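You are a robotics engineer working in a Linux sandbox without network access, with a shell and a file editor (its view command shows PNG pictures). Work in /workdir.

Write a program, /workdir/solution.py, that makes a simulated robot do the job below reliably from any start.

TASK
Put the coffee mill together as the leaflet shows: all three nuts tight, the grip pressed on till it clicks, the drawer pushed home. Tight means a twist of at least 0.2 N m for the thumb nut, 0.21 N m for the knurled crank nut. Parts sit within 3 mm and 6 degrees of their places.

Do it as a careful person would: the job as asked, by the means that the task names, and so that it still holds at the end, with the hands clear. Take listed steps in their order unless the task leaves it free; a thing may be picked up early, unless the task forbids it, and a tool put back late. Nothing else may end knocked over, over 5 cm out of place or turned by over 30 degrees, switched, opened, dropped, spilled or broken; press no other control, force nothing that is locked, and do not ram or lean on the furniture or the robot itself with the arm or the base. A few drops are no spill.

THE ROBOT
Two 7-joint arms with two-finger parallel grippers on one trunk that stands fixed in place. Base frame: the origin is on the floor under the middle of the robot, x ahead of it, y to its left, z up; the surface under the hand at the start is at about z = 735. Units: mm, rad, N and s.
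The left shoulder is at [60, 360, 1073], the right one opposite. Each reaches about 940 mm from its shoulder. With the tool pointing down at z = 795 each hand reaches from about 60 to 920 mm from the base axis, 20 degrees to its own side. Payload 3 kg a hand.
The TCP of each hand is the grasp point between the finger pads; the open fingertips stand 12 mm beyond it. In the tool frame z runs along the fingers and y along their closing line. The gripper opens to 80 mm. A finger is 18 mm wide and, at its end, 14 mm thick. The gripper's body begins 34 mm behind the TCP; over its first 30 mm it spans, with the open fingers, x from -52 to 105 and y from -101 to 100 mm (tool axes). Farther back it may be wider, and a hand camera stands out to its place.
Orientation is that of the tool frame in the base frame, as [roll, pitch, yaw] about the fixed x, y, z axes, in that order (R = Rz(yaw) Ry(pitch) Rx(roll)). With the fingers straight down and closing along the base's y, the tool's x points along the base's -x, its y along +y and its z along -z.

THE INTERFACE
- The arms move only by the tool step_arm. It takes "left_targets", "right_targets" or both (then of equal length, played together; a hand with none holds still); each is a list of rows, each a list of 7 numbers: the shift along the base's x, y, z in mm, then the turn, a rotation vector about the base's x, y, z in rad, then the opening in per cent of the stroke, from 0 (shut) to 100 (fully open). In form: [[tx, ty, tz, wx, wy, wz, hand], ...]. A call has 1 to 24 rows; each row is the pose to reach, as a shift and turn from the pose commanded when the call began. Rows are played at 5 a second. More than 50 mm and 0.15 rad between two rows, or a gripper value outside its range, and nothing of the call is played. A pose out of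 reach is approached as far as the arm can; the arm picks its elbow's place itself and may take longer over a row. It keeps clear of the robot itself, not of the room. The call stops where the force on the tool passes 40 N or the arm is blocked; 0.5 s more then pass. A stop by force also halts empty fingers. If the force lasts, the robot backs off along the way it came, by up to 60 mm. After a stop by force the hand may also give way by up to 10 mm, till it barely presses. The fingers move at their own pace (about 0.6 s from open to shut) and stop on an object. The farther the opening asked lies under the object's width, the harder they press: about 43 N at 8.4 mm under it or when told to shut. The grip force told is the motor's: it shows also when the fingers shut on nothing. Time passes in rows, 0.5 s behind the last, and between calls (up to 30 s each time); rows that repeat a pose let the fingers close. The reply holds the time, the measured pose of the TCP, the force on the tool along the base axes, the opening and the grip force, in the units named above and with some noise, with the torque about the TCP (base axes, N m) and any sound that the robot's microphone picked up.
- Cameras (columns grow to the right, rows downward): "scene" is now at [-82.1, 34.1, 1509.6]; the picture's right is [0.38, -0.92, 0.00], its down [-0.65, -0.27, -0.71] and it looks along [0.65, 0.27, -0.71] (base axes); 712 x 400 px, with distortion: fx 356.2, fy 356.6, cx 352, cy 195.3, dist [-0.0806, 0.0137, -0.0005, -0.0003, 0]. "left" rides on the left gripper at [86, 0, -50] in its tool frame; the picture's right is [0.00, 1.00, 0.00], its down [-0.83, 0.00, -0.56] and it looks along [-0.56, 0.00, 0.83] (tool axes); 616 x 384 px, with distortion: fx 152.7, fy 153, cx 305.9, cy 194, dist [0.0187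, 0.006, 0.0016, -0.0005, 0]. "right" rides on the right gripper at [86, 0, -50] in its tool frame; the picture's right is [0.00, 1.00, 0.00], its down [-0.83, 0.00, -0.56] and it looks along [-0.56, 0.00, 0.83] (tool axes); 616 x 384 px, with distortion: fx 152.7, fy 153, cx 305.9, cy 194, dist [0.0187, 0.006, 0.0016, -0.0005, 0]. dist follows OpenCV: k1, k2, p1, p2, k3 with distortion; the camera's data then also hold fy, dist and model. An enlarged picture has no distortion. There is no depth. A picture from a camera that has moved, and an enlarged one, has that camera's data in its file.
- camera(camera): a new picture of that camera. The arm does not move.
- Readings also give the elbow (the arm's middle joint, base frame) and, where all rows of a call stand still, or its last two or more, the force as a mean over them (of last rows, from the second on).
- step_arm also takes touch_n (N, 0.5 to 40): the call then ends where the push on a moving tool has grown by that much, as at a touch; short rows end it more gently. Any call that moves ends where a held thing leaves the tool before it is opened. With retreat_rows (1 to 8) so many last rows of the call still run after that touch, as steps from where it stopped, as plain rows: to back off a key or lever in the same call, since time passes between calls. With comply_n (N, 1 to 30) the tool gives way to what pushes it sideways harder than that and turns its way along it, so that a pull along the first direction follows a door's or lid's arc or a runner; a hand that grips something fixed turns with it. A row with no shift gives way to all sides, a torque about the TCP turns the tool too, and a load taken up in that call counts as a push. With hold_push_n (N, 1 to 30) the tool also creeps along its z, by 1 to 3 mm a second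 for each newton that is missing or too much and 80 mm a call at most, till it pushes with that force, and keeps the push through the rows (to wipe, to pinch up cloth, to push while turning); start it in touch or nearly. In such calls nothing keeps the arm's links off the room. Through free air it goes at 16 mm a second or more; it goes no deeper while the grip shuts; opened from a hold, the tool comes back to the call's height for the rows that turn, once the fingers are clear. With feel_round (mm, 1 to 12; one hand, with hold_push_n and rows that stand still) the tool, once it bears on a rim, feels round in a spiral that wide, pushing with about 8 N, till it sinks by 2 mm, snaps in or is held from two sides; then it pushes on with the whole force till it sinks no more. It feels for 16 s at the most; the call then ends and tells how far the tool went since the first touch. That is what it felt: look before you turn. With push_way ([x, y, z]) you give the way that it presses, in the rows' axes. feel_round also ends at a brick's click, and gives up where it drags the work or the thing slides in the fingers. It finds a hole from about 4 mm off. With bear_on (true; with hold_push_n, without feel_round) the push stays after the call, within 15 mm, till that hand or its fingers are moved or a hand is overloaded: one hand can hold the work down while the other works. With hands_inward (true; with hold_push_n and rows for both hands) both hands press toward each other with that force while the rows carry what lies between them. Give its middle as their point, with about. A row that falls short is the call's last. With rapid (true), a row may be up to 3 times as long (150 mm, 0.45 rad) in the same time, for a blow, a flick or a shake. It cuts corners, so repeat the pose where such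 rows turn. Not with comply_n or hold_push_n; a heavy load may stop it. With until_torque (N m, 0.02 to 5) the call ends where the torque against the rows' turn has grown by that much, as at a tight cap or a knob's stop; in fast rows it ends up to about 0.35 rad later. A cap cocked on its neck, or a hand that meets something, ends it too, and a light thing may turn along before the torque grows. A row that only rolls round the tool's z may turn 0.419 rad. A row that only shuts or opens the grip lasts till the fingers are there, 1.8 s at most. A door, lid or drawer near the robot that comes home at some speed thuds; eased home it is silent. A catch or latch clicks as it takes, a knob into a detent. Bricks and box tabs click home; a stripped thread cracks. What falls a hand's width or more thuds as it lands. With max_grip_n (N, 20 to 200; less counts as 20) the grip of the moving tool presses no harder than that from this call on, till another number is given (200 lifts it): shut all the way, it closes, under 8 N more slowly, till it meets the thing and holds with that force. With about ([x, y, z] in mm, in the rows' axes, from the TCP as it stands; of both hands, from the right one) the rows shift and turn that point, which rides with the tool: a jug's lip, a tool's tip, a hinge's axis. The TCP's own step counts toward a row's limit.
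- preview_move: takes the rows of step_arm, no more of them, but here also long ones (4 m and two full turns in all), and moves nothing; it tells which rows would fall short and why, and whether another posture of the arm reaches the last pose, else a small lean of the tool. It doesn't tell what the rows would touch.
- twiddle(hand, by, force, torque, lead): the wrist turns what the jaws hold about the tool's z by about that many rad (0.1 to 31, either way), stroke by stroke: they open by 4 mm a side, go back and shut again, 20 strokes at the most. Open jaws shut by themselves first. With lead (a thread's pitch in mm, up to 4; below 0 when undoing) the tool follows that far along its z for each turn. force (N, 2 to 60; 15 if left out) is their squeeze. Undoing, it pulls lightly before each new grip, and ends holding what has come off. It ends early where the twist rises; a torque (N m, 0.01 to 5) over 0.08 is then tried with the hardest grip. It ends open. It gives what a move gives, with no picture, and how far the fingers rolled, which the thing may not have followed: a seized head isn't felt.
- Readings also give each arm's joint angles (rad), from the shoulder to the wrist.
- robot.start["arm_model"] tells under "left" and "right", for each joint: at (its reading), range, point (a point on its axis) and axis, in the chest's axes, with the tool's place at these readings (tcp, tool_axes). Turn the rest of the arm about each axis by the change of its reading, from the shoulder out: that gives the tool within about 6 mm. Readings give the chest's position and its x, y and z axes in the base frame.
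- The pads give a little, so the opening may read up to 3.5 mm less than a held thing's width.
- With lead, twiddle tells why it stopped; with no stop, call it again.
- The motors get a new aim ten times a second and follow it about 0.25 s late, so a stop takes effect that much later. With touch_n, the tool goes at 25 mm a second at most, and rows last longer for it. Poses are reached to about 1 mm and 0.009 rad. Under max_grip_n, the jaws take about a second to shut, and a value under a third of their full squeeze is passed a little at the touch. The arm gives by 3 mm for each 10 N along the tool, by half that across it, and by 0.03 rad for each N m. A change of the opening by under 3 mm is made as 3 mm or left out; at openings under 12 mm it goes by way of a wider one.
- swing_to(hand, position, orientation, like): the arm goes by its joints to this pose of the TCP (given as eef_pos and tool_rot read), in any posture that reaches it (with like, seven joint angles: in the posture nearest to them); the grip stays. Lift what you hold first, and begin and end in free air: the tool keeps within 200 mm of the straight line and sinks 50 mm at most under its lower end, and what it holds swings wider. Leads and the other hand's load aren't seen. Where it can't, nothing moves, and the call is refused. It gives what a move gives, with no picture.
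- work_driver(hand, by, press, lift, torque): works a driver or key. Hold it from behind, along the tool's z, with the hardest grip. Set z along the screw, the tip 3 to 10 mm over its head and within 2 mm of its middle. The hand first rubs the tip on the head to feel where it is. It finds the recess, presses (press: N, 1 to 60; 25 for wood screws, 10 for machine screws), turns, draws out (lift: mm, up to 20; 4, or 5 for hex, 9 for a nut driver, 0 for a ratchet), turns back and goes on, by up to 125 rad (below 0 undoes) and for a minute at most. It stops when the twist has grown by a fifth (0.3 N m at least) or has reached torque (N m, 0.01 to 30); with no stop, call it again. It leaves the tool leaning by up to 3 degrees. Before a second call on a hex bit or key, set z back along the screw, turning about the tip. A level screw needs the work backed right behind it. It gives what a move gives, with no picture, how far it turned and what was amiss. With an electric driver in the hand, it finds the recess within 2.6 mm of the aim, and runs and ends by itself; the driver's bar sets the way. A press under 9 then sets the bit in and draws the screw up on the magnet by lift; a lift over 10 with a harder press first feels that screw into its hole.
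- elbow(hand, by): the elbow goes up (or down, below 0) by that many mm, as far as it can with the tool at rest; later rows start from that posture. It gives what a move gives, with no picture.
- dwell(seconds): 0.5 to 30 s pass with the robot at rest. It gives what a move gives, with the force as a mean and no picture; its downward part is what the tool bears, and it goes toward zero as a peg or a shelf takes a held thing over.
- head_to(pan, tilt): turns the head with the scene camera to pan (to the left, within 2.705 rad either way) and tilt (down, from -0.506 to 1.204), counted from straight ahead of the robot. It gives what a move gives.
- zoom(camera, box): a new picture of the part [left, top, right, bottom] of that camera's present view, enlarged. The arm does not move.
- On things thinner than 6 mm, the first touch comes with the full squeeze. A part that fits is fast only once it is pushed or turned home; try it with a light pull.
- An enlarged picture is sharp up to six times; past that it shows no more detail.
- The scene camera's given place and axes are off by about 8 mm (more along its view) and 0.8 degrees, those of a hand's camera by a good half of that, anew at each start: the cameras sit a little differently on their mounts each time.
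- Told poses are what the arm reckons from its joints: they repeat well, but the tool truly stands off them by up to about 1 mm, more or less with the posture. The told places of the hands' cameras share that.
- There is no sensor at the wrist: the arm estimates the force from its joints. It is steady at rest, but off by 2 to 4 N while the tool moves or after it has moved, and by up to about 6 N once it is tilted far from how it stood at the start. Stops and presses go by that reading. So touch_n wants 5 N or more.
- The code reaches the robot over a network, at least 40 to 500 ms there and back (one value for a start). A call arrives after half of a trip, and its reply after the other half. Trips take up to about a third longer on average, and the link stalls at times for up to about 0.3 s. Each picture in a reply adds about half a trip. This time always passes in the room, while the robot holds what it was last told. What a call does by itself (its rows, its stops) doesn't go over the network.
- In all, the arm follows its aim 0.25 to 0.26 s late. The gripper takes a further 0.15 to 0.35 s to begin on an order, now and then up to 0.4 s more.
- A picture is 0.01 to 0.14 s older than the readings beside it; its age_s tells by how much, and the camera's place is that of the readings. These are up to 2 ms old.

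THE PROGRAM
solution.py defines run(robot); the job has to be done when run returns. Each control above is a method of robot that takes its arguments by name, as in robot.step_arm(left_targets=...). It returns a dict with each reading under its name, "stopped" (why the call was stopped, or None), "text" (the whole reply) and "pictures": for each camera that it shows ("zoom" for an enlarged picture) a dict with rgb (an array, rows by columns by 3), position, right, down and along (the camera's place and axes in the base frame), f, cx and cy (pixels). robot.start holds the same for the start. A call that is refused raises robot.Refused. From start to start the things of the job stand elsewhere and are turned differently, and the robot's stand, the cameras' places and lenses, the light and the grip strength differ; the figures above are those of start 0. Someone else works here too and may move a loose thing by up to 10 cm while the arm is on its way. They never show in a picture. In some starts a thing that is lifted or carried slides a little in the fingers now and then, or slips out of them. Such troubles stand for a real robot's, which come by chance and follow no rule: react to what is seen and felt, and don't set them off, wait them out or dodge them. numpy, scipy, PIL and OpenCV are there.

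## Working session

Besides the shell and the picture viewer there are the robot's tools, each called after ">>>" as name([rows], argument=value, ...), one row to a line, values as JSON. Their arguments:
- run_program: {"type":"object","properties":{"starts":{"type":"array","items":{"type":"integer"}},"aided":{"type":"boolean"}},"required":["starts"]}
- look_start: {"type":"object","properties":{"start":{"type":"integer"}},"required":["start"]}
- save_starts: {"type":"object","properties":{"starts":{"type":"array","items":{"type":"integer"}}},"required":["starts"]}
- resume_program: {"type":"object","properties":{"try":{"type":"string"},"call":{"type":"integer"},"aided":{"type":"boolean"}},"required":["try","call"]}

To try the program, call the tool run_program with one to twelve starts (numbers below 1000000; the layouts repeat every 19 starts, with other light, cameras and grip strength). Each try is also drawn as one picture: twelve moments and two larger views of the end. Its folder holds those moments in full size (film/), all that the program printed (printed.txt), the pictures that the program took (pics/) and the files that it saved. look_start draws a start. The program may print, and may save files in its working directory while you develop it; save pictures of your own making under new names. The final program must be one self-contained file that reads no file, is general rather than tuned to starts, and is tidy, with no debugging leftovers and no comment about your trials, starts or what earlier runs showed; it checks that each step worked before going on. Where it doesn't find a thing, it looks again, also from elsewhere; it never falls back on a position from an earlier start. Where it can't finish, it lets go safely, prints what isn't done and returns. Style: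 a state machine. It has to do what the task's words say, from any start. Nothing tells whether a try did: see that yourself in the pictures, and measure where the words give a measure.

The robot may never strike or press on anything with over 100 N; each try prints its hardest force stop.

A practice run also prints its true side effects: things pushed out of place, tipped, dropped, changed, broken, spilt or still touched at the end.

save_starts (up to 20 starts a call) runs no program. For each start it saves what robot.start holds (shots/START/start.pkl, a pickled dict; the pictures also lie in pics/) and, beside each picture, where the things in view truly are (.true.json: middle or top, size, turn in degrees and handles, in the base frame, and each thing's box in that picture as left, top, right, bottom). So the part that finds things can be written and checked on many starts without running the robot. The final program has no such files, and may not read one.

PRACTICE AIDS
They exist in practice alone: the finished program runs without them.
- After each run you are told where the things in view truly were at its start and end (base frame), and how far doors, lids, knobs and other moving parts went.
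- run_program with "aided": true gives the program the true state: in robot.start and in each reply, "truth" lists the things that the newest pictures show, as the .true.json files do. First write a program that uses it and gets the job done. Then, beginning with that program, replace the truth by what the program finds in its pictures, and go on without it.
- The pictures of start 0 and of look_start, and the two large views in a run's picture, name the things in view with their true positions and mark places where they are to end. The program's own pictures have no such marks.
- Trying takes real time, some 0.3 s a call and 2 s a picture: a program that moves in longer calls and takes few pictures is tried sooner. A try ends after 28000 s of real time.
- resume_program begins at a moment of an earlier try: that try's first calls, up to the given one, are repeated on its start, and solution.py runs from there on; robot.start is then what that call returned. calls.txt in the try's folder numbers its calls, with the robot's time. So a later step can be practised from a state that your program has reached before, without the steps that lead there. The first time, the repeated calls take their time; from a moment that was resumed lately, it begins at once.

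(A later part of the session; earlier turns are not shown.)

```bash
cd /workdir && cat src/g_job.py
```

```text
# ---------------------------------------------------------------- planning, looking and handling

IN_HAND = np.array([3, 0.3, 3, 0.02, 0.1, 0.02])
FIXED = (0.15, 0.15, 0.15, 0.002, 0.002, 0.002)
ON_SEAT = (0.7, 0.7, 3, 0.03, 0.03, 0.05)
THREAD_PITCH, STROKE = 1.0, 0.6
THUMB_TWIST, SNUG_TWIST, CRANK_TWIST = 0.32, 0.25, 0.5


class Lost(Trouble):
    """A thing is not where it was thought to be."""

    def __init__(self, thing, how="is not where it was"):
        super().__init__(f"the {thing.kind} {how}")
        self.thing = thing


class Awry(Trouble):
    """A held part has shifted so far that its pose is not known."""


class Plan(NamedTuple):
    cost: float
    arm: Arm = None
    grasp: Grasp = None
    goal: np.ndarray = None     # the seat, in the frame of what the part sits on, or a place on the table
    direct: bool = True


def best_of(plans):
    return min([Plan(np.inf), *plans], key=lambda plan: plan.cost)


class Skills:
    def __init__(self, robot):
        self.robot, self.reading = robot, robot.start
        self.arms = [Arm(self, "left"), Arm(self, "right")]
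        self.things = {}
        self.top, self.missing, self.snapped = None, [], False

    def call(self, name, **arguments):
        try:
            reply = getattr(self.robot, name)(**arguments)
        except self.robot.Refused as refusal:
            raise Trouble(f"the robot refused: {refusal}")
        if "left_eef_pos" in reply:
            self.reading = reply
        self.snapped |= any(line.startswith("heard") and ("snap" in line or "click" in line) for line in reply["text"].splitlines())
        return reply

    def standing(self, *without):
        """The things whose places are known."""
        return [thing for thing in self.things.values()
                if thing not in without and (thing.on_mill or thing not in self.missing)]

    def cloud(self, *without):
        return np.vstack([thing.cloud for thing in self.standing(*without) if thing.held is None])

    def other(self, arm):
        return self.arms[arm is self.arms[0]]

    def base(self, part):
        return self.things[STEPS[part.name][0]]

    def park(self, arm):
        arm.cramped = False
        try:
            if arm.off(arm.rest) > 30:
                arm.move(*route(arm, arm.rest, self.cloud()), arm.rest, within=15)
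        except Trouble:
            if arm.load or not arm.cramped:
                raise
            arm.swing(arm.rest, REST_JOINTS)

    def travel(self, arm, goal):
        """Takes a hand to a pose, coming down slowly; the other arm gets out of the way first."""
        if "helper" not in self.things:
            self.park(self.other(arm))
            if arm.cramped and not arm.load:
                self.park(arm)
        if arm.off(arm.rest) < 30:
            arm.raise_elbow()
        arm.move(*route(arm, goal, self.cloud()), within=20)
        if arm.off(goal) > 1.5:
            arm.move(goal, pace=12, touch_n=15)

    # ------------------------------------------------------------ planning

    def make_plan(self, part):
        """The best way to fit a part, or else to set it down so that it can be taken up better."""
        cloud, how, known = self.cloud(part), part.handling, {}

        def cost(arm, T, grasp, wider=15, least=3.0, rises=(0, 45, 100)):
            T, opening = T @ grasp.T, grasp.width + wider
            key = (arm.side, opening, (np.round(T, 2) + 0.0).tobytes())
            if key not in known:
                known[key] = trouble_at(arm, T, opening, cloud, least, rises) + tilt_of(T @ DOWN)
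            return known[key]

        def seatings(arm, grasp):
            for turn in ROUND if tipped(part.T) else how.turns:
                seat = STEPS[part.name][1] @ flat(yaw=turn)
                T = self.base(part).T @ seat
                if part.kind == "drawer":
                    yield Plan(cost(arm, T @ flat(y=-DRAWER_CLEAR), grasp)
                               + cost(arm, T @ flat(y=-DRAWER_HELD), grasp, rises=(0, 45)), arm, grasp, seat)
                else:
                    yield Plan(cost(arm, raised(T, max(how.deep, 0) + 3), grasp, 8, 0.2), arm, grasp, seat)

        def rightings(arm, grasp):
            """Ways to set a tipped part down so that it falls upright, or from its head onto its side."""
            for pitch in PITCHES + (0.97,):
                T = grounded(part.shape, hold(pitch=pitch) @ inv(grasp.T), TABLE)
                T = raised(T, max(0, 3.5 - over_table(T @ grasp.T, 0)))
                short = abs(tilt_of(T) - (PI / 2 if tilt_of(part.T) > 2.2 else 0))
                for spot, yaw in product(spots[:3], ROUND[::2]) if short < (0.65 if part.kind == "crank" else 0.4) else ():
                    goal = flat(*spot, 0, yaw) @ T
                    yield Plan(cost(arm, goal, grasp) + 14 * max(0, short - 0.17), arm, grasp, goal, False)

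        def finish(T):
            return best_of(plan._replace(cost=plan.cost + cost(plan.arm, T, plan.grasp)) for plan in endings)

        spots = list(self.free_spots(part, cloud))
        grasps, carries, ways = how.grasps, how.carries, seatings
        if tipped(part.T):
            grasps, carries, ways = part.turning_grasps(), [], seatings if part.kind == "spindle" else rightings
        endings = [plan for plan in (best_of(ways(arm, grasp)) for arm in self.arms for grasp in grasps) if plan.arm]
        best = finish(part.T)
        if best.cost < 9 or not endings or part.kind == "spindle" and not tipped(part.T):
            return best
        takes = [Plan(cost(arm, part.T, grasp) + 3 * (grasp.width < 10), arm, grasp) for arm in self.arms for grasp in grasps + carries]
        takes = sorted((plan for plan in takes if np.isfinite(plan.cost)), key=lambda plan: plan.cost)[:6]
        relay = Plan(np.inf)
        for spot, yaw in product(spots, ROUND[::2]):
            T = flat(*spot, 0, yaw) @ part.set_on_table(tipped(part.T))
            then = finish(T).cost
            if then < min(relay.cost, best.cost - 3):
                relay = best_of([relay] + [Plan(take.cost + cost(take.arm, T, take.grasp) + then, take.arm, take.grasp, T, False)
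                                           for take in takes])
        return relay if relay.arm else best

    def rate_spots(self, part, cloud, spots):
        """How roomy and how handy for both arms places on the table are, and whether the part fits there."""
        radius = np.linalg.norm((part.cloud - part.middle)[:, :2], axis=1).max()
        room = cKDTree(cloud[:, :2]).query(spots)[0] - radius
        tall = cKDTree(cloud[cloud[:, 2] > TABLE + 40, :2]).query(spots)[0]
        edge = inside_by(self.top, spots) - radius
        far = np.max([np.linalg.norm(spots - arm.shoulder[:2], axis=-1) for arm in self.arms], 0)
        score = np.minimum(room, 50) + np.minimum(tall, 130) / 2 + np.minimum(edge, 70) - np.maximum(far, 690) / 3
        return score, (room > 15) & (edge > 15)

    def free_spots(self, part, cloud, count=5):
        (x0, y0), (x1, y1) = self.top.min(0), self.top.max(0)
        spots = np.stack(np.meshgrid(np.arange(x0, x1, 15), np.arange(y0, y1, 15)), -1).reshape(-1, 2)
        score, fits = self.rate_spots(part, cloud, spots)
        score[~fits] = -np.inf
        while count and np.isfinite(score.max()):
            spot, count = spots[score.argmax()], count - 1
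            score[np.linalg.norm(spots - spot, axis=1) < 80] = -np.inf
            yield spot

    def topple_plan(self, part):
        """The best stroke of the shut fingertips that tips a part over towards its foot."""
        others, cloud, points, plans = self.cloud(part), self.cloud(), part.cloud, []
        across, centre = part.T[:3, np.ptp(part.shape.ends, axis=0)[:2].argmin()], points.mean(0)
        for way in unit(np.array([-part.T[:3, 2]] if tilt_of(part.T) < 2.2 else [across, -across]) * (1, 1, 0)):
            hinge, ahead = np.cross((0, 0, 1), way), (points - centre) @ way
            band = abs((points - centre) @ hinge) < 9
            top, foot = points[band, 2].max(), ahead[points[:, 2] < points[:, 2].min() + 1.5].max()
            height = top - 0.15 * (top - TABLE)
            contact = np.r_[(centre + way * ahead[band & (points[:, 2] > height)].min())[:2], height]
            pivot = flat(*(centre + way * foot)[:2], TABLE)
            swept = np.vstack([apply(about(pivot, share * min(tilt_of(part.T), PI / 2) * hinge), points) for share in (0.4, 0.7, 1)])
            if (cKDTree(others).query(swept)[0] < 2.5).mean() > 0.005 or inside_by(self.top, swept).min() < 0:
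                continue
            angles = np.linspace(0, np.arctan2(foot, centre[2] - TABLE) + 0.45, 4)
            path = [contact - 12 * way] + [apply(about(pivot, angle * hinge), contact) for angle in angles]
            for arm, yaw, pitch in product(self.arms, ROUND[::6] + np.arctan2(way[1], way[0]), PITCHES):
                hand = hold(yaw=yaw, pitch=pitch)
                stroke = [pose(point - fingertips(hand, way - (0, 0, 1))) @ hand for point in path]
                plans.append(Plan(trouble_at(arm, stroke[0], 0, cloud, 2) + trouble_at(arm, stroke[-1], 0, others, 2, (0, 45))
                                  + 2 * abs(pitch) + 2 * abs(hand[:3, 1] @ way), arm, goal=stroke))
        return best_of(plans)

    def shove_plan(self, part):
        """The best stroke of the shut fingertips that pushes a hemmed-in part towards open table."""
        others, cloud, points, middle = self.cloud(part), self.cloud(), part.cloud[:, :2], part.middle[:2]
        tree, plans, steps = cKDTree(others[:, :2]), [], np.arange(0, 130, 10)
        for heading in ROUND:
            way, side = rot((0, 0, heading))[:2, :2].T
            path = points + way * steps[:, None, None]
            edge, brushes = inside_by(self.top, path).min(1), np.cumsum((tree.query(path)[0] < 3).mean(1))
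            worth = self.rate_spots(part, others, middle + way * steps[:, None])[0]
            gain = np.where((edge >= min(20, edge[0])) & (brushes < 0.6), (worth - worth[0]) / 5 - 6 * brushes, 0)
            behind = ((points - middle)[abs((points - middle) @ side) < 12] @ way).min() - 21
            for arm, yaw, pitch in product(self.arms, ROUND[::2], PITCHES) if gain.max() > 0 else ():
                start = hold(*middle + behind * way, TABLE + 17, yaw, pitch)
                cost = trouble_at(arm, start, 0, cloud, 2)
                for k in range(3, len(steps), 3) if np.isfinite(cost) else ():
                    end = flat(*(steps[k] + 10) * way) @ start
                    if gain[k] <= 0 or not np.isfinite(trouble_at(arm, end, 0, others, 2, (0,))):
                        break
                    plans.append(Plan(cost / 2 - gain[k], arm, goal=(start, end)))
        return best_of(plans)

    def give_way_plan(self, case):
        """The best stroke of the shut fingertips that pushes the mill away from the part that is wanted."""
        cloud, plans = self.cloud(), []

        def gap(shift):
            return PLINTH.distance(apply(inv(pose(shift) @ case.T), self.part.cloud)).min()

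        for heading, far in product(ROUND, (40, 70)) if gap((0, 0, 0)) < 60 else ():
            way = rot((0, 0, heading))[:, 0]
            square, gain = abs(way @ case.T[:3, :2]), gap(far * way) - gap(0 * way)
            if square.max() > 0.85 and gain > 15 and self.slides_freely(far * way[:2]):
                T = pose(far * way) @ case.T
                contact = apply(case.T, (0, 0, DECK - 18)) - way / (square / (73.9, 57.8)).max()
                worth = gain / 8 - self.mill_cost(T)
                for arm, yaw, pitch in product(self.arms, ROUND[::6] + heading, PITCHES):
                    hand = hold(yaw=yaw, pitch=pitch)
                    start, touch, end = (pose(contact + s * way - fingertips(hand, way)) @ hand for s in (-14, 0, far))
                    plans.append(Plan(trouble_at(arm, start, 0, cloud, 2) + strain(arm, end) - worth
                                      + trouble_at(arm, touch, 0, cloud[cloud[:, 2] > TABLE + DECK + 3], 6), arm, goal=(start, end)))
        return best_of(plans)

    def mill_cost(self, T):
        """How awkward a place for the mill is: for the arms' reach, and for putting the drawer in."""
        near, far = sorted(np.linalg.norm(arm.shoulder[:2] - T[:2, 3]) for arm in self.arms)
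        fixed = np.vstack([self.things[name].cloud for name in ("leaflet", "block")])
        front = min(trouble_at(arm, T @ STEPS["drawer"][1] @ flat(y=-DRAWER_CLEAR) @ grasp.T, 72, fixed, 3)
                    for arm in self.arms for grasp in HANDLING["drawer"].grasps)
        return max(0, near - 680) / 8 + max(0, far - 960) / 8 + min(front, 20)

    def slides_freely(self, shift):
        """Whether the mill can be slid that far over the table without meeting anything."""
        case, loose = self.things["case"], self.cloud(*[thing for thing in self.things.values() if thing.on_mill])
        room = [PLINTH.distance(apply(inv(flat(*s * shift) @ case.T), loose)) for s in np.linspace(0, 1, 9)]
        return (inside_by(self.top, apply(flat(*shift) @ case.T, corners_of(PLINTH))).min() > 10
                and (np.min(room, 0) > np.minimum(12, room[0] - 1)).all())

    def way_down(self, arm):
        """A plan to put the load out of the hand: the spindle into its block, any other part onto the table."""
        part, cloud = arm.load, self.cloud()
        if part.kind == "spindle":
            places = [raised(self.things["block"].T, BLOCK)]
        else:
            places = [flat(*spot) @ part.set_on_table(tipped(part.T)) for spot in self.free_spots(part, cloud)]
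        goals = [about(flat(*middle_of(part.shape, T)), (0, 0, yaw)) @ T for T in places for yaw in ROUND[::2]]
        return best_of(Plan(trouble_at(arm, raised(T, 3) @ inv(part.held), arm.width + 14, cloud, 3), arm, goal=T, direct=False)
                       for T in goals)

    def vantage(self, arms, point, far, earlier=(), side=None):
        """Brings a hand's camera to look at a point from that far, by choice from one side and not as it did earlier."""
        cloud, plans = self.cloud(), []
        for arm, yaw, pitch in product(arms, ROUND[::2], (0, 0.35)):
            T = hold(*point, yaw, pitch) @ flat(far / 6 - 28, 0, -far)
            eye = (T @ arm.mount)[:3, 3]
            hidden = to_segment(cloud, eye, point + 30 * unit(eye - point)).min() < 15
            hidden += 2 * (side is not None and unit(eye - point) @ side < 0.15)
            stale = sum(max(0, 1 - np.linalg.norm(eye - view.T[:3, 3]) / 250) for view in earlier)
            way = np.linalg.norm((T - arm.T)[:3, 3]) / 400
            plans.append(Plan(trouble_at(arm, T, 80, cloud, 10, (0, 30)) + 4 * hidden + 6 * stale + pitch + way, arm, goal=T))
        _, arm, _, T, _ = best_of(plans)
        if arm:
            arm.opening = arm.opening if arm.load else 80
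            self.travel(arm, T)
        return arm

    def mill_shift(self, helper):
        """The shortest free slide over the table that brings the crank's end within the helping hand's reach."""
< truncated lines 274-496 >
... share < 0.42:
            raise Lost(part, "is not in its seat")
        part.T = T
        return (T - seat)[:3, 3] @ way

    def look_again(self, arm, part, seat):
        """Looks from other sides for a part that was not seen in its seat; tells whether it is there."""
        earlier = [arm.picture(part.middle, 50)]
        for _ in range(2):
            with suppress(Lost):
                if self.vantage([arm], part.middle, 110, earlier):
                    earlier.append(arm.picture(part.middle, 50))
                    self.inspect(arm, part, seat)
                    return True
        return False

    # ------------------------------------------------------------ handling

    def get_clear(self, arm):
        """Lifts a hand from whatever it was doing; a drawer is first drawn out of the case."""
        part, case = arm.load, self.things["case"]
        if arm.off(arm.rest) > 30:
            if not part:
                arm.jaws(min(max(arm.opening, arm.width + 10), 80))
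            elif part.kind == "drawer":
                x, y, z = (inv(case.T @ STEPS["drawer"][1]) @ arm.T @ part.held)[:3, 3]
                if abs(x) < 15 and z < 15 and -100 < y < 0:
                    arm.go(flat(*(-100 - y) * case.T[:2, 1]) @ arm.T, pace=5)
            arm.go(arm.over(arm.T, TABLE + 230), pace=12)
        self.free_crank(self.other(arm))

    def hover(self, part, grasp, extra=0):
        """The hand's pose over a grasp, with the fingertips just clear of the part."""
        T = part.T @ grasp.T
        return raised(T, part.cloud[:, 2].max() + 18 - T[2, 3] + extra)

    def approach(self, arm, part, grasp):
        """Looks closely at a part and what the hand will pass; returns the view and how far any of them was off."""
        arm.opening = grasp.width + 15
        self.travel(arm, self.hover(part, grasp, 60))
        near = [thing for thing in self.standing(part, self.things["leaflet"]) if not thing.sighted
                and np.delete(gaps(arm, part.T @ grasp.T, arm.opening, thing.cloud), -4).min() < 14]
        before = [thing.cloud for thing in (part, *near)]
        view = self.locate(arm, part)
        for thing in near:
            with suppress(Lost):
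                self.locate(arm, thing)
        return view, max(abs(thing.cloud - cloud).max() for thing, cloud in zip((part, *near), before))

    def pick(self, arm, part, grasp, earlier):
        arm.move(self.hover(part, grasp), pace=12, touch_n=12)
        self.locate(arm, part, [earlier])
        if arm.go(part.T @ grasp.T, pace=5, touch_n=9):
            raise Lost(part, "is not free to be taken")
        arm.jaws(0)
        if abs(arm.width - grasp.width) > 2.5:
            raise Lost(part, "is not between the fingers")
        part.held, part.width, part.share, arm.load = inv(arm.T) @ part.T, arm.width, 0.85, part
        if part.kind != "hopper":
            view = self.portrait(arm, part, part.T)
            T, share = refine(part.shape, part.T, [view], (1, 1, 0.15, 0.01, 0.01, 0.05), pose(part.T[:3, 3]))
            part.held, part.share = inv(arm.T) @ T, max(share, 0.6)
        arm.move(raised(arm.T, 30), pace=10)
        self.check_load(arm)

    def release(self, arm, wider=9):
        part = arm.load
        part.T = arm.T @ part.held
        part.held = arm.load = None
        arm.jaws(arm.width + wider)

    def set_down(self, arm, T):
        part = arm.load
        self.travel(arm, raised(T @ inv(part.held), 25))
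        with suppress(Awry):
            self.check_load(arm)
        arm.move(raised(T @ inv(part.held), 10), pace=8, touch_n=12)
        arm.go(raised(T @ inv(part.held), -1.5), pace=2, touch_n=6)
        self.release(arm, 14)
        part.T = T
        arm.move(raised(arm.T, 60), pace=15)

    def shove(self, arm, thing, stroke):
        arm.opening = 0
        self.travel(arm, stroke[0])
        arm.go(*stroke[1:], pace=4, touch_n=18 if thing.on_mill else 10)
        moved = flat(*(arm.T - stroke[0])[:2, 3]) @ thing.T
        if thing.on_mill:
            self.shift_mill(flat(*-12 * unit((stroke[-1] - stroke[0])[:2, 3])) @ moved)
        else:
            thing.T = moved
        arm.go(pose(10 * unit((stroke[0] - stroke[-1])[:3, 3] * (1, 1, 0))) @ arm.T, pace=10)
        arm.move(raised(arm.T, 50), pace=12)

    def lower(self, arm, seat):
        """Lowers the load onto its seat; where it catches, it is lifted and tried again along a fine spiral."""
        part = arm.load
        base, how, rise = self.base(part), part.handling, part.handling.rise

        def left():
            return (inv(base.T @ seat) @ arm.T @ part.held)[2, 3]

        self.travel(arm, raised(base.T @ seat @ inv(part.held), rise + 1))
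        for pecks in (12, 25, 45):
            self.check_load(arm)
            self.sight_seat(arm, part)
            aim = spot = centre = base.T @ seat @ inv(part.held)
            arm.move(raised(aim, rise), pace=8)
            peck, caught = 0, np.inf
            while peck < pecks:
                arm.go(raised(aim, how.deep), pace=1.6, touch_n=9 if peck % 2 else 6)
                note(f"down {peck}", inv(base.T @ seat) @ arm.T @ part.held)
                if left() < how.drop:
                    break
                if left() < caught - 0.8:
                    peck, caught, centre = 0, left(), spot
                peck += 1
                spot = flat(*0.32 * peck ** 0.5 * rot((0, 0, 2.4 * peck))[0, :2]) @ centre
                aim = about(base.T @ seat, (0, 0, SWAY.get(part.kind, 0) * peck ** 0.5 * (0, 1, -1)[peck % 3])) @ spot
                arm.go(raised(aim, left() + 2.5))
            self.check_load(arm)
            note("seen", inv(base.T @ seat) @ arm.T @ part.held)
            if left() < how.drop and tilt_of(part.T) < 0.08:
                return
            rise = min(how.rise, left() + 8)
            arm.move(raised(arm.T, rise - left()), pace=5)
        raise Trouble(f"the {part.kind} does not go onto its seat")

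    def slide_in(self, arm, seat):
        """Sets the drawer's back end into the case's opening and slides it part of the way in."""
        part, case = arm.load, self.things["case"]

        def out(far, high=1.0):
            return case.T @ seat @ flat(0, -far, high) @ inv(part.held)

        self.travel(arm, out(DRAWER_CLEAR, 4))
        for _ in range(4):
            self.check_load(arm)
            self.sight_seat(arm, part)
            arm.move(out(97, 2.5), out(95), pace=8)
            arm.go(out(DRAWER_HELD), pace=3, touch_n=6)
            note("slid", inv(case.T @ seat) @ arm.T @ part.held)
            self.check_load(arm)
            self.sight_seat(arm, part)
            note("seen", inv(case.T @ seat) @ arm.T @ part.held)
            if (inv(case.T @ seat) @ part.T)[1, 3] > -DRAWER_HELD - 10:
                return
            arm.move(out(100), pace=5)
        raise Trouble("the drawer does not go into the case")

    def tighten(self, arm, nut, seat, turn):
        """Runs a nut down its thread by calls of `turn`, till it sits and the twist has risen."""
        (grasp, width), tight = nut.handling.grasps[0], False
        for _ in range(7):
            self.travel(arm, raised(self.base(nut).T @ seat @ grasp, 32))
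            left = self.inspect(arm, nut, seat)
            if tight and left < 2.5:
                return
            arm.opening, goal = width + 12, self.base(nut).T @ seat
            if arm.go(flat(*nut.T[:2, 3] - goal[:2, 3], max(left - 2, 0)) @ goal @ grasp, pace=5, touch_n=9):
                raise Trouble("the hand does not get round the nut")
            tight = turn(arm)
            arm.go(raised(arm.T, 25), pace=12)
        raise Trouble(f"the {nut.kind} nut does not come tight")

    def twiddle(self, arm):
        """Turns a thumb nut by up to three turns; tells whether it came tight."""
        stop = self.call("twiddle", hand=arm.side, by=19.0, force=35, torque=THUMB_TWIST, lead=THREAD_PITCH)["stopped"]
        arm.opening = arm.width
        arm.unwind()
        return "twist" in (stop or "") or "too hard" in (stop or "")

    def ratchet(self, arm):
        """Turns the crank nut in strokes so short that the hand stays clear of the helping one."""
        middle, wide = arm.T, arm.opening

        def stroke(twist):
            arm.go(middle @ flat(yaw=-STROKE))
            arm.jaws(0)
            stop = arm.go(middle @ flat(z=0.4, yaw=STROKE), swing=0.12, until_torque=twist)
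            note(f"stroke {twist} {stop and stop[:60]} {arm.read('wrist_torque')} {arm.force} {arm.width}", inv(middle) @ arm.T)
            arm.jaws(wide)
            return "torque" in (stop or "")

        strokes = stops = 0
        while stops < 3 and (stops or strokes < 16):
            if stops:
                stroke(CRANK_TWIST)
            stops = stops + 1 if stroke(SNUG_TWIST) else 0
            strokes += 1
        arm.go(middle)
        return stops == 3

    def crank_stop(self, arm, crank):
        """Where a hand's shut fingertips best stand in the way of the crank's end."""
        yaw, plans = arm.bearing(crank), []
        for aside in (0, -0.35, 0.35):
            if abs(wrap(yaw + aside + PI - yaw_of(crank))) > 0.33:
                place = flat(*crank[:3, 3], yaw + aside) @ flat(-91, 0, 12)
                goal = hold(*place[:3, 3], arm.bearing(place), -0.9)
                plans.append(Plan(strain(arm, goal) + abs(aside), arm, goal=goal))
        return best_of(plans)

    def block_crank(self, arm):
        """Sets a hand as a stop for the crank, so that the spindle cannot turn along with its nut."""
        goal = self.crank_stop(arm, self.things["crank"].T).goal
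        if goal is None:
            raise Trouble("the free hand does not reach the crank")
        self.park(self.other(arm))
        arm.stretch_to(arm.over(goal @ flat(z=-80), TABLE + 340))
        arm.opening = 0
        self.travel(arm, goal @ flat(z=-80))
        self.things["helper"] = Thing("helper", goal)
        arm.move(goal @ flat(z=-25), pace=12)
        arm.move(goal, pace=5, touch_n=12)

    def free_crank(self, arm):
        if "helper" in self.things:
            self.park(self.other(arm))
            arm.move(arm.T @ flat(z=-100), pace=12)
            del self.things["helper"]

    def sight_crank(self, arm):
        """Measures which way the crank points, from over its nut; returns the hand's pose round that nut."""
        crank, nut = self.things["crank"], self.things["knurled"]
        grasp = flat(yaw=arm.bearing(nut.T) + arm.sign * TWIST_MIDDLE) @ nut.handling.grasps[0].T
        self.travel(arm, raised(pose(nut.T[:3, 3]) @ grasp, 70))
        self.sight_mill(arm, nut.T[:3, 3])
        hub = flat(*(self.base(crank).T @ STEPS["crank"][1])[:3, 3])
        view = self.view(arm, hub[:3, 3], 95, crank)
        droops, spread = ((0,), (1, 1, 0.3, 0.004, 0.004, 0.03)) if nut.done else ((0, 0.1), (1, 1, 0.5, 0.01, 0.05, 0.03))
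        turns = [about(hub, (0, 0, yaw)) @ about(hub, (0, droop, 0)) for yaw in np.arange(0, 2 * PI, 0.03) for droop in droops]
        T, share = best_fit(crank.shape, search(crank.shape, hub, [view], XY, 1, 1, turns)[:3], [view], spread)
        if share < 0.45:
            raise Trouble("the crank is not to be seen")
        crank.T = T
        return pose(nut.T[:3, 3]) @ grasp

    def align_crank(self, arm):
        """Turns the crank by its tight nut till it lies along the bridge."""
        case, crank, wide = self.things["case"], self.things["crank"], HANDLING["knurled"].grasps[0].width + 12
        for _ in range(5):
            arm.opening = wide
            middle = self.sight_crank(arm)
            turn = wrap(yaw_of(case.T) - yaw_of(crank.T))
            note(f"crank off {np.degrees(turn):.1f}", crank.T)
            if abs(turn) < 0.04:
                crank.T = flat(*crank.T[:3, 3], yaw_of(crank.T))
                return
            arm.move(raised(middle, 30) @ flat(yaw=turn / 2), pace=12)
            if arm.go(middle @ flat(yaw=turn / 2), pace=5, touch_n=9):
                raise Trouble("the hand does not get round the nut")
            arm.jaws(0)
            arm.go(middle @ flat(yaw=-turn / 2), swing=0.08, until_torque=SNUG_TWIST)
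            arm.jaws(wide)
            arm.go(raised(arm.T, 30), pace=12)
        raise Trouble("the crank does not come to lie along the bridge")

    def drag_mill(self, arm, shift):
        """Slides the mill over the table by its bridge."""
        case = self.things["case"]
        grasp = min((hold(side * 31, 0, SHOULDER + 14.5, (side < 0) * PI) for side in (-1, 1)), key=lambda T: strain(arm, case.T @ T))
        arm.opening = 34
        self.travel(arm, raised(case.T @ grasp, 45))
        self.sight_mill(arm, (case.T @ grasp)[:3, 3])
        if arm.go(case.T @ grasp, pace=5, touch_n=9):
            raise Trouble("the hand does not get round the bridge")
        arm.jaws(0)
        start = arm.T
        arm.go(raised(start, 3), flat(*shift, 3) @ start, flat(*shift) @ start, pace=4)
        note(f"dragged {arm.force}", inv(start) @ arm.T)
        arm.jaws(34)
        self.shift_mill(flat(*(arm.T - start)[:2, 3]) @ case.T)
        arm.move(raised(arm.T, 45), pace=12)
        self.sight_mill(arm, (case.T @ grasp)[:3, 3])

    def press_on(self, arm, grip, seat, grasp):
        """Takes hold of the grip on its pin and presses it down, harder each time, till it clicks."""
        arm.opening = grasp.width + 12
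        self.travel(arm, raised(self.base(grip).T @ seat @ grasp.T, 40))
        left = self.inspect(arm, grip, seat)
        goal = self.base(grip).T @ seat @ grasp.T
        if arm.go(raised(goal, max(left, 0)), pace=5, touch_n=9):
            raise Trouble("the hand does not get round the grip")
        arm.jaws(0)
        for push in (13, 20, 27, 33):
            arm.go(raised(goal, -16), pace=1.2, touch_n=push)
            note(f"pressed {push} {arm.force} {self.snapped}", inv(goal) @ arm.T)
            if self.snapped:
                break
        arm.jaws(grasp.width + 12)
        arm.move(raised(arm.T, 40), pace=12)
        if not self.snapped:
            raise Trouble("the grip does not click")

    def push_home(self, arm, drawer, seat):
        """Pushes on the drawer's knob with the shut fingers till the drawer is in."""
        case = self.things["case"]
        for force in (7, 14, 25):
            home = case.T @ seat
            push = self.pushing_pose(arm, home)
            start = home @ flat(y=-np.linalg.norm((drawer.T - home)[:2, 3]) - 14) @ push
            arm.opening = 0
            self.travel(arm, start)
            arm.go(home @ flat(y=0.3 * force) @ push, pace=4, touch_n=force)
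            note(f"pushed {force}", inv(home) @ arm.T @ inv(push))
            arm.move(start, raised(start, 45), pace=12)
            self.vantage([arm], apply(home, KNOB), 150, side=-home[:3, 1])
            if self.inspect(arm, drawer, seat) < 1.5:
                return
        raise Trouble("the drawer does not go home")
```

```bash
cd /workdir && sed -n 272,498p src/g_job.py
```

```text
    def mill_shift(self, helper):
        """The shortest free slide over the table that brings the crank's end within the helping hand's reach."""
        case = self.things["case"]
        for far, aside in product(range(0, 160, 10), (0, -0.3, 0.3, -0.6, 0.6, -0.9, 0.9)):
            shift = -far * rot((0, 0, helper.bearing(case.T) + aside))[:2, 0]
            crank = flat(*shift) @ case.T @ STEPS["spindle"][1] @ STEPS["crank"][1]
            if self.crank_stop(helper, crank).cost < 3 and (far == 0 or self.slides_freely(shift)):
                return shift
        return np.zeros(2)

    def pushing_pose(self, arm, home):
        """The pose, in the drawer's frame, in which the shut fingertips best push on its knob."""
        cloud, found = self.cloud(self.things["drawer"]), []
        for yaw, lean in product(ROUND[abs(np.sin(ROUND)) > 0.6], (0.3, 0.45, 0.6, 0.75, 0.9)):
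            T = pose(turn=rot((lean, 0, 0))) @ hold(yaw=yaw)
            T = pose(KNOB - fingertips(T, (0, 1, 0))) @ T
            found.append(Plan(2 * abs(np.cos(yaw)) + trouble_at(arm, home @ T, 0, cloud, 3, (0,))
                              + trouble_at(arm, home @ flat(y=-DRAWER_HELD - 20) @ T, 0, cloud, 3), arm, goal=T))
        if best_of(found).arm is None:
            raise Trouble("the hand has no room in front of the drawer")
        return best_of(found).goal

    # ------------------------------------------------------------ looking over the table

    def survey(self, ahead, aside):
        """Finds the table's top and what stands on it, from three stations high over it."""
        camera = camera_pose(self.robot.start["pictures"]["scene"])
        middle = camera[1, 3] + camera[1, 2] * (TABLE - camera[2, 3]) / camera[2, 2]
        main, other = self.arms if middle > 0 else self.arms[::-1]
        stations, wides = [], []
        for arm, offset in ((other, -310), (main, 390), (main, 40)):
            arm.move(arm.over(arm.T, TABLE + 350), flat(ahead, middle + main.sign * (offset + aside), TABLE + 350) @ DOWN, rest=1)
            arm.calibrated = arm.calibrated or arm.calibrate()
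            stations.append(arm.overlook())
            wides.append([arm.zoom(arm.lens.centre + (0, 50), 0.55)])
            if arm is other:
                arm.move(raised(arm.T, arm.rest[2, 3] - arm.T[2, 3]), arm.rest)
        chart = Chart(stations, (320, middle - 780), (960, middle + 780))
        wide = Chart(wides, (500, middle - 700), (1010, middle + 800))
        self.top = chart.table_top()
        chart.allowed = inside_by(self.top, chart.cells) > 8
        found = {kind: facing(T, stations) for kind, T in chart.find(["case"], 2)}
        if not found:
            raise Trouble("the case is not to be seen")
        wide.explain(SHAPES["case"], found["case"])
        found.update(wide.find(["leaflet"], 5))
        if "leaflet" not in found:
            raise Trouble("the leaflet is not to be seen")
        chart.explain(SHAPES["leaflet"], found["leaflet"])
        found.update(chart.find(["drawer", "hopper", "bridge", "stand", "crank", "ring"], 3))
        found.update(chart.find(["thumb1", "thumb2", "grip", "knurled"], 5, chart.clutter(5)))
        if "stand" in found:
            found.update(block=found["stand"], spindle=raised(found["stand"], BLOCK))
        self.things = {name: Thing(name, found.get(name, found["case"])) for name in ("case", "leaflet", "block", *STEPS)}
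        self.missing = [self.things[name] for name in STEPS if name not in found]

    def seek(self, thing):
        """Looks for a thing, first round its last place and then all over the table; tells whether it was found."""
        arms, earlier, tried = [arm for arm in self.arms if arm.load] or self.arms, [], []
        (x0, y0), (x1, y1) = self.top.min(0), self.top.max(0)
        spots = [thing.middle[:2]] * 3 + [self.things["case"].T[:2, 3]] * 2
        for spot in spots + [(0.6 * x0 + 0.4 * x1, y) for y in np.linspace(y0 + 120, y1 - 120, 5)]:
            arm = self.vantage(arms, np.r_[spot, TABLE], 320, earlier)
            if arm:
                views = arm.overlook()
                earlier.append(views[0])
                if self.spot_mill(views) if thing.kind == "case" else self.spot_part(arms, thing, views, np.array(spot), tried):
                    return True
        return False

    def spot_mill(self, views):
        case, shape = self.things["case"], self.mill()[0]
        starts = search(shape, case.T, views, XY, 120, 3, [about(case.T, (0, 0, a * 0.05)) for a in range(-6, 7)])
        T, share = best_fit(shape, starts[:2], views, ON_TABLE)
        if share > 0.55:
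            self.shift_mill(T)
        return share > 0.55

    def spot_part(self, arms, part, views, around, tried):
        """Tries what no known thing explains in these views as the part, and looks closely at the likeliest places."""
        chart = Chart([views], around - 260, around + 260)
        chart.allowed = inside_by(self.top, chart.cells) > 12
        in_block = part.kind == "spindle" and part.width is None
        for thing in self.standing(*[self.things["block"]] * in_block):
            chart.explain(thing.shape, thing.T)
        reach = np.linalg.norm(np.ptp(part.shape.ends, axis=0)) / 2
        spots = chart.clutter(6) + [middle_of(part.shape, T) * (1, 1, 0) + (0, 0, TABLE)
                                    for T in chart.guesses("stand" if part.kind == "spindle" else part.kind, 2)]
        rated = [(score - np.linalg.norm(spot[:2] - around) / 1200, middle_of(part.shape, T) if score > 0.3 else spot)
                 for spot in spots for score, T in recognise(part.kind, spot, views, 12 + reach / 3, 2.5)[:1]]
        before = len(tried)
        for _, point in sorted(rated, key=lambda pair: -pair[0]):
            near = [np.linalg.norm(point - other) < 12 + reach / 2 for other in tried]
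            if len(tried) < before + 3 and sum(near) < 2 and not any(near[before:]):
                tried.append(point)
                if self.identify(arms, part, point, reach):
                    return True
        return False

    def identify(self, arms, part, point, reach):
        """Looks closely at a point from two sides; tells whether the part is there, and takes its pose."""
        arm = self.vantage(arms, point, 70 + reach)
        if arm is None:
            return False
        first, spot = self.view(arm, point, reach + 22, part), np.r_[point[:2], TABLE]
        fits = recognise(part.kind, spot, [first], 14, 1)[:3]
        if all(score < 0.65 for score, _ in fits):
            fits += recognise(part.kind, spot, [first], 8 + reach / 2, 2, leaning=True)[:3]
        score, T = max(fits, key=lambda fit: fit[0], default=(0, part.T))
        point = middle_of(part.shape, T)
        arm = score > SURE[part.kind] - 0.03 and self.vantage(arms, point, 70 + reach, [first])
        if not arm:
            return False
        score, T = confirm(part.kind, [T for score, T in fits if score > 0.29], first, self.view(arm, point, reach + 22, part))
        if score > SURE[part.kind]:
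            part.T, part.sighted = T, True
            if part.kind == "spindle" and tilt_of(T) < 0.05:
                self.things["block"].T = raised(T, -BLOCK)
        return score > SURE[part.kind]

    # ------------------------------------------------------------ close looks

    def view(self, arm, point, radius, *subjects):
        """A close picture round a point, with all that may hide the subjects."""
        view = arm.picture(point, radius)
        if arm.load:
            arm.load.T = arm.T @ arm.load.held
        view.blinds += [(thing.shape, thing.T) for thing in self.standing(*subjects) if np.linalg.norm(thing.T[:2, 3] - point[:2]) < 220]
        return view

    def portrait(self, arm, thing, T):
        ends = thing.shape.ends
        radius = np.linalg.norm(ends[1] - ends[0]) * 0.36 + (32 if thing.kind == "knurled" else 8)
        return self.view(arm, apply(T, ends.mean(0)), radius, thing)

    def locate(self, arm, thing, earlier=()):
        """Measures where a loose thing stands; earlier views of it make that finer."""
        view, shape = self.portrait(arm, thing, thing.T), thing.shape
        turns = spins(thing.kind, thing.T)[:1 if thing.sighted else None]
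        T, share = settle(shape, search(shape, thing.T, [view], XY, 4 if earlier else 14, 1, turns)[0], [view])
        if share < 0.45 or not thing.sighted and not tinted(thing.kind, T, [view]):
            raise Lost(thing)
        if earlier and np.linalg.norm((T - thing.T)[:3, 3]) < 1.5:
            T, share = settle(shape, T, [*earlier, view], (4, 3, 2.5))
        thing.T, thing.sighted = T, True
        return view

    def check_load(self, arm):
        """Measures how the load now lies in the fingers."""
        part = arm.load
        if not arm.holds():
            raise Lost(part, "has left the fingers")
        T = arm.T @ part.held
        view = self.portrait(arm, part, T)
        pivot = arm.T @ pose((0, 0, 5))
        pinched = part.kind == "hopper"
        spread = (3, 0.6, 3, 0.1, 0.1, 0.1) if pinched else IN_HAND
        _, unmoved = refine(part.shape, T, [view], FIXED, pivot, reaches=(2.5, 2.5))
        found, share = refine(part.shape, T, [view], spread, pivot)
        if max(share, unmoved) < 0.85 * part.share:
            others = (-0.1, 0, 0.1) if pinched else (0,)
            turns = [about(pivot, (a, b, c)) for a in others for b in np.arange(-6, 7) * 0.06 for c in others]
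            starts = search(part.shape, T, [view], arm.T[:3, [0, 2]].T, 8, 1, turns)[:3]
            found, share = best_fit(part.shape, [found] + starts, [view], spread, pivot)
        if max(share, unmoved) < 0.5 * part.share:
            raise Awry(f"the {part.kind} lies awry in the fingers")
        if share > unmoved + 0.06:
            part.held = inv(arm.T) @ found
        part.T = arm.T @ part.held

    def mill(self):
        """The shape of the case with the parts that stand still on it, and these things."""
        mounted = [thing for thing in self.things.values() if thing.on_mill and thing.kind not in ("crank", "grip")]
        return Solid(*[Placed(thing.shape, inv(self.things["case"].T) @ thing.T) for thing in mounted]), mounted

    def sight_mill(self, arm, point):
        """Measures where the mill now stands, from a picture that holds its middle and a point."""
        case, (shape, mounted) = self.things["case"], self.mill()
        middle = apply(case.T, (0, 0, DECK))
        view = self.view(arm, (point + middle) / 2, 55 + np.linalg.norm(point - middle) / 3, *mounted)
        spread = (2, 2, 0.25, 0.001, 0.001, 0.03)
        T, share = refine(shape, case.T, [view], spread)
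        if share < 0.68:
            starts = search(shape, case.T, [view], XY, 15, 1.5, [about(case.T, (0, 0, a * 0.04)) for a in range(-4, 5)])
            T, share = best_fit(shape, [T] + starts[:2], [view], spread)
        if share < 0.5:
            raise Lost(case)
        self.shift_mill(T)
        case.sighted = True

    def shift_mill(self, T):
        change = T @ inv(self.things["case"].T)
        for thing in self.things.values():
            if thing.on_mill:
                thing.T = change @ thing.T

    def sight_seat(self, arm, part):
        """Measures where a part's seat now is."""
        base = self.base(part)
        point = (base.T @ STEPS[part.name][1])[:3, 3] + (0, 0, 12)
        self.sight_mill(arm, point)
        if base.kind == "crank" or part.kind == "crank" and arm.load:
            radius, step = (45, 0.02) if base.kind == "crank" else (17, 0.05)
            view = self.view(arm, point, radius, base)
            starts = search(base.shape, base.T, [view], XY, 0.5, 0.5, [about(base.T, (0, 0, a * step)) for a in range(-15, 16)])
            T, share = best_fit(base.shape, starts[:3], [view], (0.3, 0.3, 0.3, 0.005, 0.005, 1.5 * step))
            if share < 0.4:
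                raise Trouble(f"the {base.kind} is not to be seen")
            base.T = T

    def inspect(self, arm, part, seat):
        """Measures how far out of its seat a part that was let go stands."""
        self.sight_seat(arm, part)
        seat = self.base(part).T @ seat
        way = -seat[:3, 1] if part.kind == "drawer" else seat[:3, 2]
        out = max((part.T - seat)[:3, 3] @ way, 0)
        start = pose(way * out / 2) @ seat @ flat(yaw=yaw_of(inv(seat) @ part.T))
        view = self.portrait(arm, part, start)
        spread = (0.7, 3, 0.7, 0.01, 0.01, 0.02) if part.kind == "drawer" else ON_SEAT
        droops = [about(start, (0, a, 0)) for a in np.arange(0, 0.19 if part.kind == "crank" else 0.01, 0.02)]
        turns = spins(part.kind, start) if part.kind == "spindle" else droops
        starts = search(part.shape, start, [view], (way, 0 * way), out / 2 + 4, 1, turns)
        T, share = best_fit(part.shape, starts[:2], [view], spread)
        note(f"inspect {part.name} {share:.2f}", inv(seat) @ T)
        if share < 0.42:
            raise Lost(part, "is not in its seat")
        part.T = T
```

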